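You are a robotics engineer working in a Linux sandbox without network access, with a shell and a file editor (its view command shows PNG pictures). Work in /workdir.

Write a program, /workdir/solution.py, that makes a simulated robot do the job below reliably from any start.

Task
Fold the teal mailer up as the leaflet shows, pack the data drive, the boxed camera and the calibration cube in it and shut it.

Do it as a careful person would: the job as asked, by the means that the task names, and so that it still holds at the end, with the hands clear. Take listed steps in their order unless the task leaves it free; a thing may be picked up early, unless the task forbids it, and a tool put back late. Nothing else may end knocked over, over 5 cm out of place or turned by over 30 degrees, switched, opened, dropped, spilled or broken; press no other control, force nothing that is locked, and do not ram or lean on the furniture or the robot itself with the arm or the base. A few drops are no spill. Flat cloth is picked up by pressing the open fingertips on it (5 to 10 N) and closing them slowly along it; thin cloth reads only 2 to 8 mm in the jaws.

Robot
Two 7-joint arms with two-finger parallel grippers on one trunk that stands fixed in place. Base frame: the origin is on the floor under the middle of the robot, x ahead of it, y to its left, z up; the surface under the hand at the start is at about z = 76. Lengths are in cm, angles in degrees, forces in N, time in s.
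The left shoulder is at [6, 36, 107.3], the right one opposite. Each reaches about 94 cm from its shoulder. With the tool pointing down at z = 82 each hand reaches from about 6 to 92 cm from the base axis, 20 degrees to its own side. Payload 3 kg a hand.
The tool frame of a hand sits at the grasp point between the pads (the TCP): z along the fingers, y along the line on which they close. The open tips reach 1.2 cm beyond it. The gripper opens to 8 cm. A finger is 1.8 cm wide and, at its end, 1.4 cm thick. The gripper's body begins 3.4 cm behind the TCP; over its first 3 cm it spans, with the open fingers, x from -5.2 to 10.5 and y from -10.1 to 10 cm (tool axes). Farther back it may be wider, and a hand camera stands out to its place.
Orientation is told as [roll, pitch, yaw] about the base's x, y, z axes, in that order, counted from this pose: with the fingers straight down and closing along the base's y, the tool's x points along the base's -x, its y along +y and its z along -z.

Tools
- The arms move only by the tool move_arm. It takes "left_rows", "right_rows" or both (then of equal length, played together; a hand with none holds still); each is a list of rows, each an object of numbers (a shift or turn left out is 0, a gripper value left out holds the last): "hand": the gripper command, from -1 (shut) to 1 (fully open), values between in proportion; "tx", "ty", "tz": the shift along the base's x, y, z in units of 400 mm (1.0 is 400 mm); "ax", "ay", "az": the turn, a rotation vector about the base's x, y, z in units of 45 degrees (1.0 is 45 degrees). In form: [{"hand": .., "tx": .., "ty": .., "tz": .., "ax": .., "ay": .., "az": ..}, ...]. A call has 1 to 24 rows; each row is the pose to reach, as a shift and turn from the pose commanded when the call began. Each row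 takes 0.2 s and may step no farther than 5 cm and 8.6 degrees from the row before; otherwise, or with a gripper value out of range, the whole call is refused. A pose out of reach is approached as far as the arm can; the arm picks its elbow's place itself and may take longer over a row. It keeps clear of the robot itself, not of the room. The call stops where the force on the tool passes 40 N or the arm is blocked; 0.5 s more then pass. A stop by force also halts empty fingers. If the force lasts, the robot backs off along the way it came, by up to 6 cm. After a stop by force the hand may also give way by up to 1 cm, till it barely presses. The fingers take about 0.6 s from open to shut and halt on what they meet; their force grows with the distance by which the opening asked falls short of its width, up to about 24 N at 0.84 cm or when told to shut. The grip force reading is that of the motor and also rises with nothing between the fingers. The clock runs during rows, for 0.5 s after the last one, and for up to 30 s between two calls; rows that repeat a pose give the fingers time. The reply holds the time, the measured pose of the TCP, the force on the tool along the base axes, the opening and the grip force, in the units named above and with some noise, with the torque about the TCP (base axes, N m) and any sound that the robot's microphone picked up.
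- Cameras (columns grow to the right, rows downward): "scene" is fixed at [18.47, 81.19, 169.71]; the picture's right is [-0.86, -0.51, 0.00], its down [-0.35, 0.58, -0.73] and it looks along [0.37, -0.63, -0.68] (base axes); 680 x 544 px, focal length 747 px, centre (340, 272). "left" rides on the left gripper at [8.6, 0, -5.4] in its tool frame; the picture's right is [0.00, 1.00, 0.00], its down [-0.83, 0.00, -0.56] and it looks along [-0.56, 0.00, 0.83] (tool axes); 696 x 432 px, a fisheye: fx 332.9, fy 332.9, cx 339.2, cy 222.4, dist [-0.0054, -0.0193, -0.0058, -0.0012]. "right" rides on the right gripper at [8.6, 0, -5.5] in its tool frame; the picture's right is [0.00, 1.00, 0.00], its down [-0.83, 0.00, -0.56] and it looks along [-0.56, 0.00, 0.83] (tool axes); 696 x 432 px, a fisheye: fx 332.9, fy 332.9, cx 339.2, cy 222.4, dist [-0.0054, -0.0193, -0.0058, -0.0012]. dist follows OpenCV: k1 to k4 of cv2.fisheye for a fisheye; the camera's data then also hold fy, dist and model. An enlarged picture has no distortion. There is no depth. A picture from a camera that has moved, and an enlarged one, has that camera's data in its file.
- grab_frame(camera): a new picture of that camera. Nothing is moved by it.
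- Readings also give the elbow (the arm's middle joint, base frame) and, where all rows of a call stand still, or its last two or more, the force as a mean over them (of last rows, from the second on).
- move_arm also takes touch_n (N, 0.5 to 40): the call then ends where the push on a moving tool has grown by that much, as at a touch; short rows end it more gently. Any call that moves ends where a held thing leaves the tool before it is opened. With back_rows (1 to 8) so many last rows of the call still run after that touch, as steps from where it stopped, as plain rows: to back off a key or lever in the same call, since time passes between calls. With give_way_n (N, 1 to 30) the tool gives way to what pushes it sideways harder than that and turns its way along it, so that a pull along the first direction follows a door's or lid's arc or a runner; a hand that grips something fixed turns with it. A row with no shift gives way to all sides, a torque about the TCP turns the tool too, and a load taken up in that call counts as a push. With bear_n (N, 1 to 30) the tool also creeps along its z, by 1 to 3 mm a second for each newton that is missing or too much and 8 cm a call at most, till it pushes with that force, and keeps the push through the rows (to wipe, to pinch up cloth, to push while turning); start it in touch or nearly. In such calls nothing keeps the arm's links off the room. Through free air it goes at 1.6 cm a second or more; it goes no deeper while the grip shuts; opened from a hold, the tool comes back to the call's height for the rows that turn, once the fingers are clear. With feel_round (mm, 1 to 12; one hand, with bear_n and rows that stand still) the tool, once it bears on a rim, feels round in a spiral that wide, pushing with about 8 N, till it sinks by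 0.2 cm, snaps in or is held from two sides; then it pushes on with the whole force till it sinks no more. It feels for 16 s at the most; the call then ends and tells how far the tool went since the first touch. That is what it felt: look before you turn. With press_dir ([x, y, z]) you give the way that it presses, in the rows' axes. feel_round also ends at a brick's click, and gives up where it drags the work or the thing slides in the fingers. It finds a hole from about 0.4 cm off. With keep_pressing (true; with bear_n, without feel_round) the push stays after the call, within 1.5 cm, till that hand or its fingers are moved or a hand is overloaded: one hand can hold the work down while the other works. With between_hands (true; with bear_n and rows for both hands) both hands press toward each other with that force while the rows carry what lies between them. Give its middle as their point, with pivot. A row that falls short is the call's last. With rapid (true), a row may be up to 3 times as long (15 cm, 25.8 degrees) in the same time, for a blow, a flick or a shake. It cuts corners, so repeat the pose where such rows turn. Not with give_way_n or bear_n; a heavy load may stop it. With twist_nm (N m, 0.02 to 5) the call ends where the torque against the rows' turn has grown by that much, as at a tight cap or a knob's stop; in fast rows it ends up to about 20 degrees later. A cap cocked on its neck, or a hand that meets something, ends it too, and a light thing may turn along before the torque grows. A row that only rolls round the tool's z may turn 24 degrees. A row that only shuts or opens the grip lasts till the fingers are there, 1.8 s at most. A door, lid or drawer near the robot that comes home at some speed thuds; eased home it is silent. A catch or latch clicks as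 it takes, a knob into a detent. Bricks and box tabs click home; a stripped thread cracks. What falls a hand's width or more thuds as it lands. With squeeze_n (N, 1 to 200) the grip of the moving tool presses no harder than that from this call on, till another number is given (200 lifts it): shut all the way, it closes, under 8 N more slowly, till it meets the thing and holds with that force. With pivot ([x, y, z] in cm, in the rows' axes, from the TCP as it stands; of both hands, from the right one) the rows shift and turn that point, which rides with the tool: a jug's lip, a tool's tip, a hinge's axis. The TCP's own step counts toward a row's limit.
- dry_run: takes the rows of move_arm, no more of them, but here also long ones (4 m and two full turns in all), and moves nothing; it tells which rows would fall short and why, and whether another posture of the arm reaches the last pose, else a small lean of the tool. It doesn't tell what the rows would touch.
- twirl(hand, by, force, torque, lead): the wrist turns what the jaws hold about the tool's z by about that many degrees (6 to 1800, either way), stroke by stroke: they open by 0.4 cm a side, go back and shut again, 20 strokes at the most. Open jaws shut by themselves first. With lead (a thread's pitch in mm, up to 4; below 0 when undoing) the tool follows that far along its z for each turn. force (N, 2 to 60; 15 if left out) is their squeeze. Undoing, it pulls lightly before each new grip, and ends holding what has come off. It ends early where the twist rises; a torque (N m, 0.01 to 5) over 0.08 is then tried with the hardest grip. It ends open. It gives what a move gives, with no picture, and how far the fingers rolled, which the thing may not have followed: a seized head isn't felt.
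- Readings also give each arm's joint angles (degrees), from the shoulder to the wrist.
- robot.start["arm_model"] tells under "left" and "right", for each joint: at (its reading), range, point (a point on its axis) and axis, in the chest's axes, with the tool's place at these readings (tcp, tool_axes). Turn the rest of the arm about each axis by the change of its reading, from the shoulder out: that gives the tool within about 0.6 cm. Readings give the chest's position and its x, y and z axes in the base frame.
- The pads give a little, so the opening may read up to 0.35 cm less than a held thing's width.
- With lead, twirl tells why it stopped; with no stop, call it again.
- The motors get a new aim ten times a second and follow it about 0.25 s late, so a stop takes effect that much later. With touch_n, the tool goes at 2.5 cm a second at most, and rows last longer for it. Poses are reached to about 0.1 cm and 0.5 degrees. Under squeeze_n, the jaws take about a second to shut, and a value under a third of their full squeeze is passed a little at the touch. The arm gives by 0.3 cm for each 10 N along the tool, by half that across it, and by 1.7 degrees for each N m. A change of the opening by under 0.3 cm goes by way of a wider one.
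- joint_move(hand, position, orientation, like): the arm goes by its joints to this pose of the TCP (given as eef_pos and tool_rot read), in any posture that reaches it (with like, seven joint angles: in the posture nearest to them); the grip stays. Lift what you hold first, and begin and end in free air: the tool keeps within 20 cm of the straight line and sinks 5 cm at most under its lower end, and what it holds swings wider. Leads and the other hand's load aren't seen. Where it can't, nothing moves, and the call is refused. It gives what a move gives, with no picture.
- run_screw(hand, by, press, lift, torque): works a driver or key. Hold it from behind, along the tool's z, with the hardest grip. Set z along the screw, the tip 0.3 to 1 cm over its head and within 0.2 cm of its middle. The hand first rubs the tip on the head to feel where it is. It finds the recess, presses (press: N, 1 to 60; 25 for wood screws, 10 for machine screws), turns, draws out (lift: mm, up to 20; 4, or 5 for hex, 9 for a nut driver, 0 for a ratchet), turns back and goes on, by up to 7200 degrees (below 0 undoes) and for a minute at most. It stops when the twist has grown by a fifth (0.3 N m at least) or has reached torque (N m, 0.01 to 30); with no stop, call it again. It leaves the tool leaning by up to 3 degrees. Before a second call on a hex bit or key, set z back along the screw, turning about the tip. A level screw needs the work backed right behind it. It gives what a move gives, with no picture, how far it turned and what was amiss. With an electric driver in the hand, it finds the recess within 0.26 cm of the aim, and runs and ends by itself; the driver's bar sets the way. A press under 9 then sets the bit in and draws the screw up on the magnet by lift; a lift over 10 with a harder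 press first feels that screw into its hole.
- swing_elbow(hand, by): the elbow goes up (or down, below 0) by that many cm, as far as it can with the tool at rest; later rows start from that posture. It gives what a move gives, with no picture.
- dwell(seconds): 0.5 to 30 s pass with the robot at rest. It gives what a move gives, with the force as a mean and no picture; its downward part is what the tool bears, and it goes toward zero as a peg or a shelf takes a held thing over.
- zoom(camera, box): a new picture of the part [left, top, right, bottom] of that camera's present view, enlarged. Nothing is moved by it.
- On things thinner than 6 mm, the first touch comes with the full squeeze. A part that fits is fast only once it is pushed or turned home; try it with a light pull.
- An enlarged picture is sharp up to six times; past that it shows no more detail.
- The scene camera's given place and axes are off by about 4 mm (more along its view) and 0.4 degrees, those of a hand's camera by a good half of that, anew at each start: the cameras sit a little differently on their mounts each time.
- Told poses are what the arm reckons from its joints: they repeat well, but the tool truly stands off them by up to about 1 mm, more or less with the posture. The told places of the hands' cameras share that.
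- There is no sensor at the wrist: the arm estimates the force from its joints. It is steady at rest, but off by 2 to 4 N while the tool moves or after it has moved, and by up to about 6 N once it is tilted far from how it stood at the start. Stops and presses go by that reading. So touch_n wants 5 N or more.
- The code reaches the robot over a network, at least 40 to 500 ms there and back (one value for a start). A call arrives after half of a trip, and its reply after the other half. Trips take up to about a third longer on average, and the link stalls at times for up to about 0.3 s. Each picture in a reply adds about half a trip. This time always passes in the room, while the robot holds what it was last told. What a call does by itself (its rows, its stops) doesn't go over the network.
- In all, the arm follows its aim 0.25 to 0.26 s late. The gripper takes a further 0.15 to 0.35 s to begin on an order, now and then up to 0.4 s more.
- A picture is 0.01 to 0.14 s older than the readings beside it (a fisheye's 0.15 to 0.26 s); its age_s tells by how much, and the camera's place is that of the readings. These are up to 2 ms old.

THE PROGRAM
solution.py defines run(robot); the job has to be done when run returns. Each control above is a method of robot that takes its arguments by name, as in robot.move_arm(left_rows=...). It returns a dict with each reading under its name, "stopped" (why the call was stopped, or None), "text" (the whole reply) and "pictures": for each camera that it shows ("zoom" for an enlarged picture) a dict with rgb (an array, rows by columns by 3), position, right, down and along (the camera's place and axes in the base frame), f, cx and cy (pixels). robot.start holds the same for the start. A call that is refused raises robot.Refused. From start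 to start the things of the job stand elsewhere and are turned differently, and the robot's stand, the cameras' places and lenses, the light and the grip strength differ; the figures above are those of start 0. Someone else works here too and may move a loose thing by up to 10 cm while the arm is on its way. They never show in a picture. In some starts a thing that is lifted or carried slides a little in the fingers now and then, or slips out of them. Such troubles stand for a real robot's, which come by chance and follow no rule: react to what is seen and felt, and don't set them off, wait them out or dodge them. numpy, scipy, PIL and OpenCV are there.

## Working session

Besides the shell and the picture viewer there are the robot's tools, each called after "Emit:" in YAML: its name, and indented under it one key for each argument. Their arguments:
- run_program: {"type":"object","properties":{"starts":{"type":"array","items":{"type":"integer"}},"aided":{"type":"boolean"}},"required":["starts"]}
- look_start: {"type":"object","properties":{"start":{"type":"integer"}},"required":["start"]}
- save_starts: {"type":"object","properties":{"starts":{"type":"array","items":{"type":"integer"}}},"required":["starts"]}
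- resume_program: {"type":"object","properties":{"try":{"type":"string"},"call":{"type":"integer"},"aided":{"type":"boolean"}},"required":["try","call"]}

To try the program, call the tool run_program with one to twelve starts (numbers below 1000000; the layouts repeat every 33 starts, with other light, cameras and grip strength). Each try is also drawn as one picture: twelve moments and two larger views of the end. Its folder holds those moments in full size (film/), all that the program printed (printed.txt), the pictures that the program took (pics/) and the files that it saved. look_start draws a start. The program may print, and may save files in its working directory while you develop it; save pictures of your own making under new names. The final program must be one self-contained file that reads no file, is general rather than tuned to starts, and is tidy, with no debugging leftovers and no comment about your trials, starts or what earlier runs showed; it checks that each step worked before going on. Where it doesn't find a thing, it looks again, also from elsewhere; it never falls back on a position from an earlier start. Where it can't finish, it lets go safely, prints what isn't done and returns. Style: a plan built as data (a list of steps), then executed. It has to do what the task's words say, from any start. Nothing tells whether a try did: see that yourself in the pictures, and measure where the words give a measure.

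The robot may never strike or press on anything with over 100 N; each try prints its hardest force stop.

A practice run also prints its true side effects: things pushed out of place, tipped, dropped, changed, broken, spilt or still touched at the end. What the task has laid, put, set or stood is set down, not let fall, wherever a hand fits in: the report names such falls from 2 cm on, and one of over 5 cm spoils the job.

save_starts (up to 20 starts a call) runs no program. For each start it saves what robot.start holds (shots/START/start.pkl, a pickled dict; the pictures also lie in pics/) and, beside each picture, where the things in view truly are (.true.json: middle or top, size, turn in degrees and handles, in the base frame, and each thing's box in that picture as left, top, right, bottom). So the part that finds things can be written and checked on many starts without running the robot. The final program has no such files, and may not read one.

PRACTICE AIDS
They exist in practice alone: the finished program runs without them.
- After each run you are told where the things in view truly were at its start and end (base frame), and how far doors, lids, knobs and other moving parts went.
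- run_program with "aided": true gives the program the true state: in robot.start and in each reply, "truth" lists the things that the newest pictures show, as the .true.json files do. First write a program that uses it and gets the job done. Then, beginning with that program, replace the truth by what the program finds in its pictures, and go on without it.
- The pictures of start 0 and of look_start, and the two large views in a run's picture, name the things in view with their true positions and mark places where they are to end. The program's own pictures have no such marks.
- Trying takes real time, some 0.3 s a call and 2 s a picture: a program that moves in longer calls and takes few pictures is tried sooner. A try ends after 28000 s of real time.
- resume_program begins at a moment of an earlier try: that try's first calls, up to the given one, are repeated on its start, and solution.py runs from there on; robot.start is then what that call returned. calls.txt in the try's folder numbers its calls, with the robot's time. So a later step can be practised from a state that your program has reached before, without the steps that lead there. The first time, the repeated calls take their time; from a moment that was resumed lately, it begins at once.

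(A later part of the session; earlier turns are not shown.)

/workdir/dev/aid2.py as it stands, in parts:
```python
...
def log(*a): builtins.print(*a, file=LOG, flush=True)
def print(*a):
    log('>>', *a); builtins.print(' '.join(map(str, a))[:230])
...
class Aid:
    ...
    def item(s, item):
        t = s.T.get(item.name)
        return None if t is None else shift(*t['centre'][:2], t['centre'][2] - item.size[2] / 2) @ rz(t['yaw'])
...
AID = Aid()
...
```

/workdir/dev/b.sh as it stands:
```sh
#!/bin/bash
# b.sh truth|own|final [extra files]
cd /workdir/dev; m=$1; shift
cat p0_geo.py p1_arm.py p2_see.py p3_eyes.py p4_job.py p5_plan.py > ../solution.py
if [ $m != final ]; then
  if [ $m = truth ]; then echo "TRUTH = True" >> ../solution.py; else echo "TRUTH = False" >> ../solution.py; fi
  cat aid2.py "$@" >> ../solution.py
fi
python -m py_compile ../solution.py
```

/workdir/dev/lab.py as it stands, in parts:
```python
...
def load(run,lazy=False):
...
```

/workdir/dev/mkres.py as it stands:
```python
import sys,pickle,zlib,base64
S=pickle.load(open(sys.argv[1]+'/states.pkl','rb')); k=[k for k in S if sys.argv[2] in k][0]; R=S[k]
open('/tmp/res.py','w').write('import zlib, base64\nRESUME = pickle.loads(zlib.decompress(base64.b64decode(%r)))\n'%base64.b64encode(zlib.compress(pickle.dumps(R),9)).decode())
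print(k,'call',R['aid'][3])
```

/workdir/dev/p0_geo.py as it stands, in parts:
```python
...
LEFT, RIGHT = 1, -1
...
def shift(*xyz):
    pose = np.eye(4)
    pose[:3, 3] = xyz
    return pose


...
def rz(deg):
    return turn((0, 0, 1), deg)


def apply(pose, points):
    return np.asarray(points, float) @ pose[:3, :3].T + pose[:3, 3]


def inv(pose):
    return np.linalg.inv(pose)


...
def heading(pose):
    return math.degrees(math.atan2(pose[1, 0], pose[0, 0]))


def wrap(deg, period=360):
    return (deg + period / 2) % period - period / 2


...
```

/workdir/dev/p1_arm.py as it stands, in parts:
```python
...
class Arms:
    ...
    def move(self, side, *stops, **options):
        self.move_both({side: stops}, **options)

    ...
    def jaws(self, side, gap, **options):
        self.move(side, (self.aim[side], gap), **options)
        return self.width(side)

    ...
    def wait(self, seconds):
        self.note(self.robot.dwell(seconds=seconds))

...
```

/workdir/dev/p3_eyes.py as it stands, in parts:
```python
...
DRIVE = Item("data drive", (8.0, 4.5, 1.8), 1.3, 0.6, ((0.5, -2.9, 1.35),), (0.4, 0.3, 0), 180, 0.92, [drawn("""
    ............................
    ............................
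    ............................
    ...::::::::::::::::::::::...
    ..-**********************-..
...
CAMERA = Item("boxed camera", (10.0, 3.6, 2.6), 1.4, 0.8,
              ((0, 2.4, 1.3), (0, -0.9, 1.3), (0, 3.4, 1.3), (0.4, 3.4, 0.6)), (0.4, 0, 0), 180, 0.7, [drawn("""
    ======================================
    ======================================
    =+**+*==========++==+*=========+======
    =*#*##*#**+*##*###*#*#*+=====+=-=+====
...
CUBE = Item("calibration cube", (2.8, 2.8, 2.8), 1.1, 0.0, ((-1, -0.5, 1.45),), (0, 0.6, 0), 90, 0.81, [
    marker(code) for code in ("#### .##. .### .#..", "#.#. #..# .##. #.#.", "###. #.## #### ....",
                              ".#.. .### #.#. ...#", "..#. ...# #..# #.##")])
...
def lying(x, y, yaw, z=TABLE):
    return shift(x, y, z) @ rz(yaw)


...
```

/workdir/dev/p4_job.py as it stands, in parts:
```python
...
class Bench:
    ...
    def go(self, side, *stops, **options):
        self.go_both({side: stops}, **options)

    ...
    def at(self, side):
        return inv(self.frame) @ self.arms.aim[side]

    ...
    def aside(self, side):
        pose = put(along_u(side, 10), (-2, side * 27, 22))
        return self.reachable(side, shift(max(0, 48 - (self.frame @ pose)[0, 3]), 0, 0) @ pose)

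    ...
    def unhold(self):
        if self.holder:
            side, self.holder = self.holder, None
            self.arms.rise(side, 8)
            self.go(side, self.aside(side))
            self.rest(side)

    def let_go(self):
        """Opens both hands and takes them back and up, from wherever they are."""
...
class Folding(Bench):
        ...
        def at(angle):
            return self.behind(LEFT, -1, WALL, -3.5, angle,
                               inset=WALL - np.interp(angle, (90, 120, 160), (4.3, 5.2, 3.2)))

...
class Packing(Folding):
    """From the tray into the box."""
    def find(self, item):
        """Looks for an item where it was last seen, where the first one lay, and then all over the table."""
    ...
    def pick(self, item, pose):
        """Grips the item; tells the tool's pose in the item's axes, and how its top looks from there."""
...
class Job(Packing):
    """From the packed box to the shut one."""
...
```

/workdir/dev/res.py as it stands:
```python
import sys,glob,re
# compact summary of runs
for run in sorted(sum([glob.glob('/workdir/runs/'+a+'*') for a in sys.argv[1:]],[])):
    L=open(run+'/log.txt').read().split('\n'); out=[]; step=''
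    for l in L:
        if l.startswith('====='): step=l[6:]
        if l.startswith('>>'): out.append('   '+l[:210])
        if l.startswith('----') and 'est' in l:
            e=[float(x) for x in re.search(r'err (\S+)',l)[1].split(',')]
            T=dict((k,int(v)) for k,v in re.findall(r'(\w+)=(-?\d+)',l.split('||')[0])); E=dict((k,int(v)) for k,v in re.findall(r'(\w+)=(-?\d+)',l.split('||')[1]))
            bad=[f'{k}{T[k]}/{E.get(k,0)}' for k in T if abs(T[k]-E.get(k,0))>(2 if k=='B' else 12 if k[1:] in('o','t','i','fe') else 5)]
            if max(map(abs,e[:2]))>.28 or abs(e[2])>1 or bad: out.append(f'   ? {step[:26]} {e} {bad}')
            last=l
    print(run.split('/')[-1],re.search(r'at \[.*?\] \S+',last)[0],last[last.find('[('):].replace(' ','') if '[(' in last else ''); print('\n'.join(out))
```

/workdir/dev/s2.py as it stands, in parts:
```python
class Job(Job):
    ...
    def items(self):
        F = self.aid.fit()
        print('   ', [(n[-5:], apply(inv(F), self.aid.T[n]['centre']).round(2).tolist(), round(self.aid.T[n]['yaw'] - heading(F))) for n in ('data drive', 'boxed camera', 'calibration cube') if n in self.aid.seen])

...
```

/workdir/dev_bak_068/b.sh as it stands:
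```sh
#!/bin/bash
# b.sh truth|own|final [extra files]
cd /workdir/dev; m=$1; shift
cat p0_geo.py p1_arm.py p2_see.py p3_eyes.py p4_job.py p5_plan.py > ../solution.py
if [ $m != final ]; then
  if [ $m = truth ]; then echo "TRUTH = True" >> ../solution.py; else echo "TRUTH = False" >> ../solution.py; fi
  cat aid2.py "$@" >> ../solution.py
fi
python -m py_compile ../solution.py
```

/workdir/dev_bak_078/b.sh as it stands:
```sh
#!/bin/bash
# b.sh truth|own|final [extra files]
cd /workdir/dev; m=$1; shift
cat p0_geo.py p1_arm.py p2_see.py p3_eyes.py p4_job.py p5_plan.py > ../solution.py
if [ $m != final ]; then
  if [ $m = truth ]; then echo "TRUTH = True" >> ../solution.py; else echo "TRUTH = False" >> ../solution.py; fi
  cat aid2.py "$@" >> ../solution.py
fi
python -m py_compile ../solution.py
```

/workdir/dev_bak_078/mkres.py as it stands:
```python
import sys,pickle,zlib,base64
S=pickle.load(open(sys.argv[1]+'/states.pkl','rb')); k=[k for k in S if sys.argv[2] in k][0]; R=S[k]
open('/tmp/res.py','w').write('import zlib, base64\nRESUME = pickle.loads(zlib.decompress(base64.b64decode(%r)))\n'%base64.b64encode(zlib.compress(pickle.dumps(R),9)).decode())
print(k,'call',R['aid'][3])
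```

```bash
cd /workdir/dev; python - <<'E'
import pickle
D=pickle.load(open('/workdir/runs/077_start88/data.pkl','rb'))
print([t for k,t in D[-30]['things'].items() if 'tray' in k])
E
cat > x_rim.py <<'E'
TRIES = 16
LEFT_TO_DO = {DRIVE: [0.7, -0.7], CAMERA: [0.6, -0.6, 1.0, -1.0], CUBE: []}
real_pack = Packing.pack
def staged(self, item):
    if not LEFT_TO_DO[item]: return real_pack(self, item)
    self.unhold(); self.go(LEFT, self.aside(LEFT))
    pose = self.find(item)
    grip, face = self.pick(item, pose)
    self.go(RIGHT, shift(0, 0, 3.9) @ self.at(RIGHT), step=2)
    t = [t for k, t in AID.T.items() if 'tray' in k][0]; tray = lying(*t['centre'][:2], t['yaw'])
    off = LEFT_TO_DO[item].pop(0); now = self.arms.aim[RIGHT] @ inv(grip)
    hx, hy = t['size'][0] / 2 - 0.2, t['size'][1] / 2 - 0.2
    cands = [tray @ shift(s * (hx + off), 0, 1.9) @ rz(k) for s in (1, -1) for k in (90, 270)] + [tray @ shift(0, s * (hy + off), 1.9) @ rz(k) for s in (1, -1) for k in (0, 180)]
    goal = min(cands, key=lambda p: abs(wrap(heading(p) - heading(now))) / 5 + np.linalg.norm((p - self.frame)[:2, 3]))
    self.arms.move(RIGHT, shift(0, 0, 2.3) @ goal @ grip, goal @ grip, step=2); self.arms.jaws(RIGHT, item.size[1] + 2.5); self.arms.wait(1)
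    self.things[item] = self.arms.pose(RIGHT); self.fallen.add(item)
    t = AID.T[item.name]; log('>> STAGED', item.name, off, apply(inv(self.frame), t['centre']), 'tilt', t.get('tilt'))
    self.let_go()
Packing.pack = staged
def stop(self, *a): raise ValueError('end of test')
Job.wing = stop
E
python mkres.py /workdir/runs/077_start88 'data drive'; ./b.sh own /tmp/res.py x_rim.py
```

```text
[{'name': 'post tray', 'centre': [58.6, -3.6, 76.6], 'size': [15.0, 24.0, 1.2], 'yaw': -85.0, 'tilt': 0, 'foot_top_z': [76.0, 77.2]}]
pack the data drive call 198
```

Emit:
resume_program:
  try: "077_start88"
  call: 198
  aided: true

```text
start 88: the program ran to its end; ended at 840 s after 239 calls; force stops 0; side effects: none; picture: runs/080_start88/film.png
truly, at the start (base frame, cm): teal mailer middle [45.3, 26.3, 76.1], turned -105.0 degrees; data drive middle [58.6, -3.6, 77.3], turned -89.0 degrees; teal mailer inside top [45.7, 26.2, 76.3], turned -105.0 degrees; boxed camera middle [66.1, -3.0, 77.7], turned -82.0 degrees; calibration cube middle [51.6, -4.2, 77.8], turned -73.0 degrees; teal mailer back wall middle [53.6, 24.0, 76.1], turned to -0.0 degrees (shut 90.0, open 0.0); teal mailer left back ear middle [56.5, 35.1, 76.1], turned to 0.0 degrees (shut 90.0, open 0.0); teal mailer left outer wall middle [48.6, 38.1, 76.1], turned to -0.0 degrees (shut 90.0, open 0.0); teal mailer left wall top middle [49.5, 41.2, 76.1], turned to 0.0 degrees (shut 90.0, open 0.0); teal mailer lid middle [61.7, 21.8, 76.1], turned to -0.0 degrees (shut 90.0, open 0.0); teal mailer left lid wing middle [64.5, 31.7, 76.1], turned to 0.0 degrees (shut 90.0, open 0.0); teal mailer front wall middle [37.1, 28.6, 76.1], turned to 0.0 degrees (shut 90.0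, open 0.0); teal mailer right inner wall middle [40.4, 8.3, 76.1], turned to 0.0 degrees (shut 90.0, open 0.0); teal mailer left front ear middle [40.3, 39.6, 76.1], turned to -0.0 degrees (shut 90.0, open 0.0); teal mailer left inner wall middle [50.3, 44.3, 76.1], turned to 0.0 degrees (shut 90.0, open 0.0); teal mailer right back ear middle [50.4, 13.0, 76.1], turned to 0.0 degrees (shut 90.0, open 0.0)
truly, at the end (base frame, cm): teal mailer middle [53.0, 23.0, 76.1], turned -90.0 degrees; data drive middle [53.1, 18.0, 77.2], turned 180.0 degrees; teal mailer inside top [53.4, 23.0, 76.3], turned -90.0 degrees; boxed camera middle [53.4, 26.4, 77.6], turned -180.0 degrees; calibration cube middle [51.9, 22.5, 77.7], turned -89.0 degrees; teal mailer tuck flap middle [59.8, 23.0, 95.4], turned to 0.8 degrees (shut 90.0, open 0.0); teal mailer right lid wing middle [59.3, 12.7, 87.5], turned to -0.0 degrees (shut 90.0, open 0.0); teal mailer left lid wing middle [59.4, 33.3, 87.5], turned to 0.7 degrees (shut 90.0, open 0.0); teal mailer lid middle [59.4, 23.0, 87.4], turned to 0.5 degrees (shut 90.0, open 0.0); teal mailer right wall top middle [52.9, 14.0, 82.0], turned to 82.6 degrees (shut 90.0, open 0.0); teal mailer left wall top middle [53.0, 32.1, 82.0], turned to 87.6 degrees (shut 90.0, open 0.0); teal mailer right back ear middle [56.3, 14.0, 79.1], turned to 89.5 degrees (shut 90.0, open 0.0); teal mailer left back ear middle [56.4, 32.0, 79.1], turned to 89.5 degrees (shut 90.0, open 0.0); teal mailer right inner wall middle [52.9, 14.4, 79.2], turned to 96.7 degrees (shut 90.0, open 0.0); teal mailer right outer wall middle [52.9, 13.7, 79.1], turned to 89.5 degrees (shut 90.0, open 0.0); teal mailer left inner wall middle [53.0, 31.7, 79.1], turned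 to 91.7 degrees (shut 90.0, open 0.0)
truly, parts that move: teal mailer back wall turns from 90 (shut) to 0 (open) degrees: -0 at the start, -0 to 148 on the way, 85.9 at the end; teal mailer left back ear turns from 90 (shut) to 0 (open) degrees: 0 at the start, -13.2 to 161.5 on the way, 89.5 at the end; teal mailer left outer wall turns from 90 (shut) to 0 (open) degrees: -0 at the start, -0 to 90.6 on the way, 89.5 at the end; teal mailer left wall top turns from 90 (shut) to 0 (open) degrees: 0 at the start, -0.5 to 88.7 on the way, 87.6 at the end; teal mailer lid turns from 90 (shut) to 0 (open) degrees: -0 at the start, -0.4 to 13 on the way, 0.5 at the end; teal mailer left lid wing turns from 90 (shut) to 0 (open) degrees: 0 at the start, 0 to 0.8 on the way, 0.7 at the end; teal mailer front wall turns from 90 (shut) to 0 (open) degrees: 0 at the start, -0.1 to 145.8 on the way, 88.6 at the end; teal mailer right inner wall turns from 90 (shut) to 0 (open) degrees: 0 at the start, 0 to 110.2 on the way, 96.7 at the end
fold the left wing in: end of test
Not done: fold the left wing in; fold the right wing in; bend the tuck; shut the lid with the tuck inside
```

```bash
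cd /workdir/dev; grep "STAGED\|^>>\|find .* 11 \|gripped\|slide" /workdir/runs/080_start88/log.txt | sed 's/| F.*| d/| d/' | cut -c1-120; grep -A1 "gripped" /workdir/runs/080_start88/log.txt | grep -o "g[0-9.]* q6\|inhand.*" | paste - - | cut -c1-70
```

```text
   find data drive 11 0.99 [-0.12  0.11 -0.02] -0.3 pitch 0 0
   gripped True 0.98 [ 0.05 -0.06  0.  ]
>> STAGED data drive 0.7 [ -6.79 -31.86   1.6 ] tilt 19
   find data drive 11 0.99 [-0.3  -0.25 -0.32] -0.3 pitch 0 19
   gripped True 0.93 [-0.25  0.16  0.  ]
>> STAGED data drive -0.7 [ -4.62 -27.83   1.8 ] tilt 14
   find data drive 11 1.0 [-0.42  0.25 -0.52] 0.0 pitch 0 14
   gripped True 0.92 [0.21 0.44 0.  ]
   find boxed camera 11 0.94 [-0.17  0.08 -0.02] -0.1 pitch 0 0
   gripped True 0.89 [0.03 0.09 0.  ]
>> STAGED boxed camera 0.6 [ -7.22 -27.94   2.1 ] tilt 32
   find boxed camera 11 0.94 [0.02 0.46 0.21] -0.1 pitch -1 32
   gripped True 0.7 [-0.07 -0.12 -0.02]
>> STAGED boxed camera -0.6 [ -3.89 -27.24   2.1 ] tilt 14
   find boxed camera 11 0.97 [ 0.07 -0.26  0.25] -0.0 pitch -1 14
   gripped True 0.8 [ 0.1  -0.26 -0.01]
>> STAGED boxed camera 1.0 [ -7.24 -27.74   2.  ] tilt 29
   find boxed camera 11 0.96 [0.17 0.45 0.35] 0.0 pitch -2 29
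   gripped True 0.78 [ 0.02 -0.14  0.01]
>> STAGED boxed camera -1.0 [ -4.31 -27.43   2.2 ] tilt 17
   find boxed camera 11 0.96 [ 0.05 -0.27  0.2 ] -0.0 pitch -1 17
   gripped True 0.83 [ 0.11 -0.16 -0.02]
   find calibration cube 11 0.99 [ 0.06  0.14 -0.02] 0.3 pitch 0 0
   gripped True 0.84 [ 0.09 -0.1   0.  ]
>> fold the left wing in: end of test
>> Not done: fold the left wing in; fold the right wing in; bend the tuck; shut the lid with the tuck inside
g4.47 q6	g4.72 q6
g4.70 q6	inhand[-0.25 -0.04 0.37] t14
g3.57 q6	g3.78 q6
g3.57 q6	g3.70 q6
g3.57 q6	inhand[-0.81 0  1.33] t16
g2.73 q6	inhand[0.17 0  1.5 ] t0
```

```bash
cd /workdir/dev; ./b.sh final; cp ../solution.py final_080.py; cd ..; wc -l solution.py; awk 'length>120{print FNR}' solution.py; grep -n -i "truth\|debug\|pickle\|open(\|start [0-9]\|trial\b\|TODO\|aid\b" solution.py | cut -c1-140; python -m pyflakes solution.py 2>&1 | head; grep -n "#" solution.py | grep -v '"[.#=:+*-]' | grep -v "^[0-9]*: *[.#=:+*-]*$" | cut -c1-150
```

```text
1849 solution.py
259:        trials.sort(key=lambda trial: trial[0])
python3.13: No module named pyflakes
31:# ---------------------------------------------------------------- geometry
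96:# ---------------------------------------------------------------- the mailer
97:# Mailer axes: origin on the table under the middle of the base, u towards the
98:# lid, v to the left, w up.  Outlines are those of the flat blank, in cm.
101:HINGE_U, HINGE_V = 5.65, 9.33        # creases round the base
102:WALL = 5.78                          # height of a wall above its crease
103:EAR_V, WING_V = 8.99, 8.16           # creases of the ears and the wings
104:LID_U, TUCK_U = 11.46, 22.4          # creases of the lid and the tuck
149:# ---------------------------------------------------------------- the hands
152:TIP = 1.2            # from the grasp point to the fingertips
153:FINGER = 1.4         # a finger's thickness
154:HALF_PAD = 0.88      # half of a finger's width
338:            return int(sprung[1]) - 1       # card that was only being pushed has snapped off the fingers
341:            return int(short[-1][0])        # the arm could only come near to a pose on the way
405:# ---------------------------------------------------------------- pictures
588:LEAST = dict.fromkeys(("lid", ("outer", LEFT), ("outer", RIGHT)), -1)      # creases that are never bent backward
589:ANYWHERE = (57, 14, 0), (9, 11, 17)        # the middle and the steps to each side of a search of the whole table
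590:TRUST = 10, 10, 6, 10, 10, 10, 30, 30, 30, 30, 15, 15      # in a hand camera's told place and axes, and in six joints
593:ON_TABLE = (0.15, 0, 0, 0, 0, 0), (0, 0.15, 0, 0, 0, 0), (0, 0, 0, 0, 0, 2)      # ways for an item to move
595:PROPPED = (0.9, (18, 0, 0)), (0.9, (0, 10, 0)), (1.6, (35, 0, 0)), (3, (0, 5, 0))      # on the rim or another item
658:    depth: float        # how far below its top, and
659:    behind: float       # how far behind its middle the fingertips grip it
660:    route: tuple        # its underside's way in the box, on which the camera nudges the drive aside
661:    leeway: tuple       # how far to shift that way if it is blocked
662:    period: int         # the turn after which it has the same shape
663:    like: float         # the correlation that its print has with a picture of it at the least
664:    faces: list         # the shades of its top, then of the faces that may come up if it rolls over
887:            most = 0 if item is CUBE else vec(12, 16 * (item.size[2] - item.depth))     # a finger may meet the table
990:# What a place has to offer: points (u, v, radius) with bare table round them, points that must be on the table,
991:# and points with the farthest that they may be from a shoulder.
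1004:# ---------------------------------------------------------------- the work
1243:        self.frame = self.frame @ shift(-1.5, 0, 0)         # draws the tuck's end out from under what stands behind it
1325:            drop = np.interp(angle, (29, 60, 90), (2.7, 1.5, 1.9))      # pulls at the lid, so as not to kink it
1391:        leaning = put(along_u(-s, 10, -18), (-HINGE_U - 0.1, -s * 6.4, 3.6))        # clear of the upright lid
1474:OVER_WALL = 7.2         # the height of an item's underside as it crosses the wall
1591:                return []                   # it rests on another item and is still clear of the lid
1784:# ---------------------------------------------------------------- the plan
1786:# act does a step; the creases are measured after it (None: no look is needed); done is its check.
```

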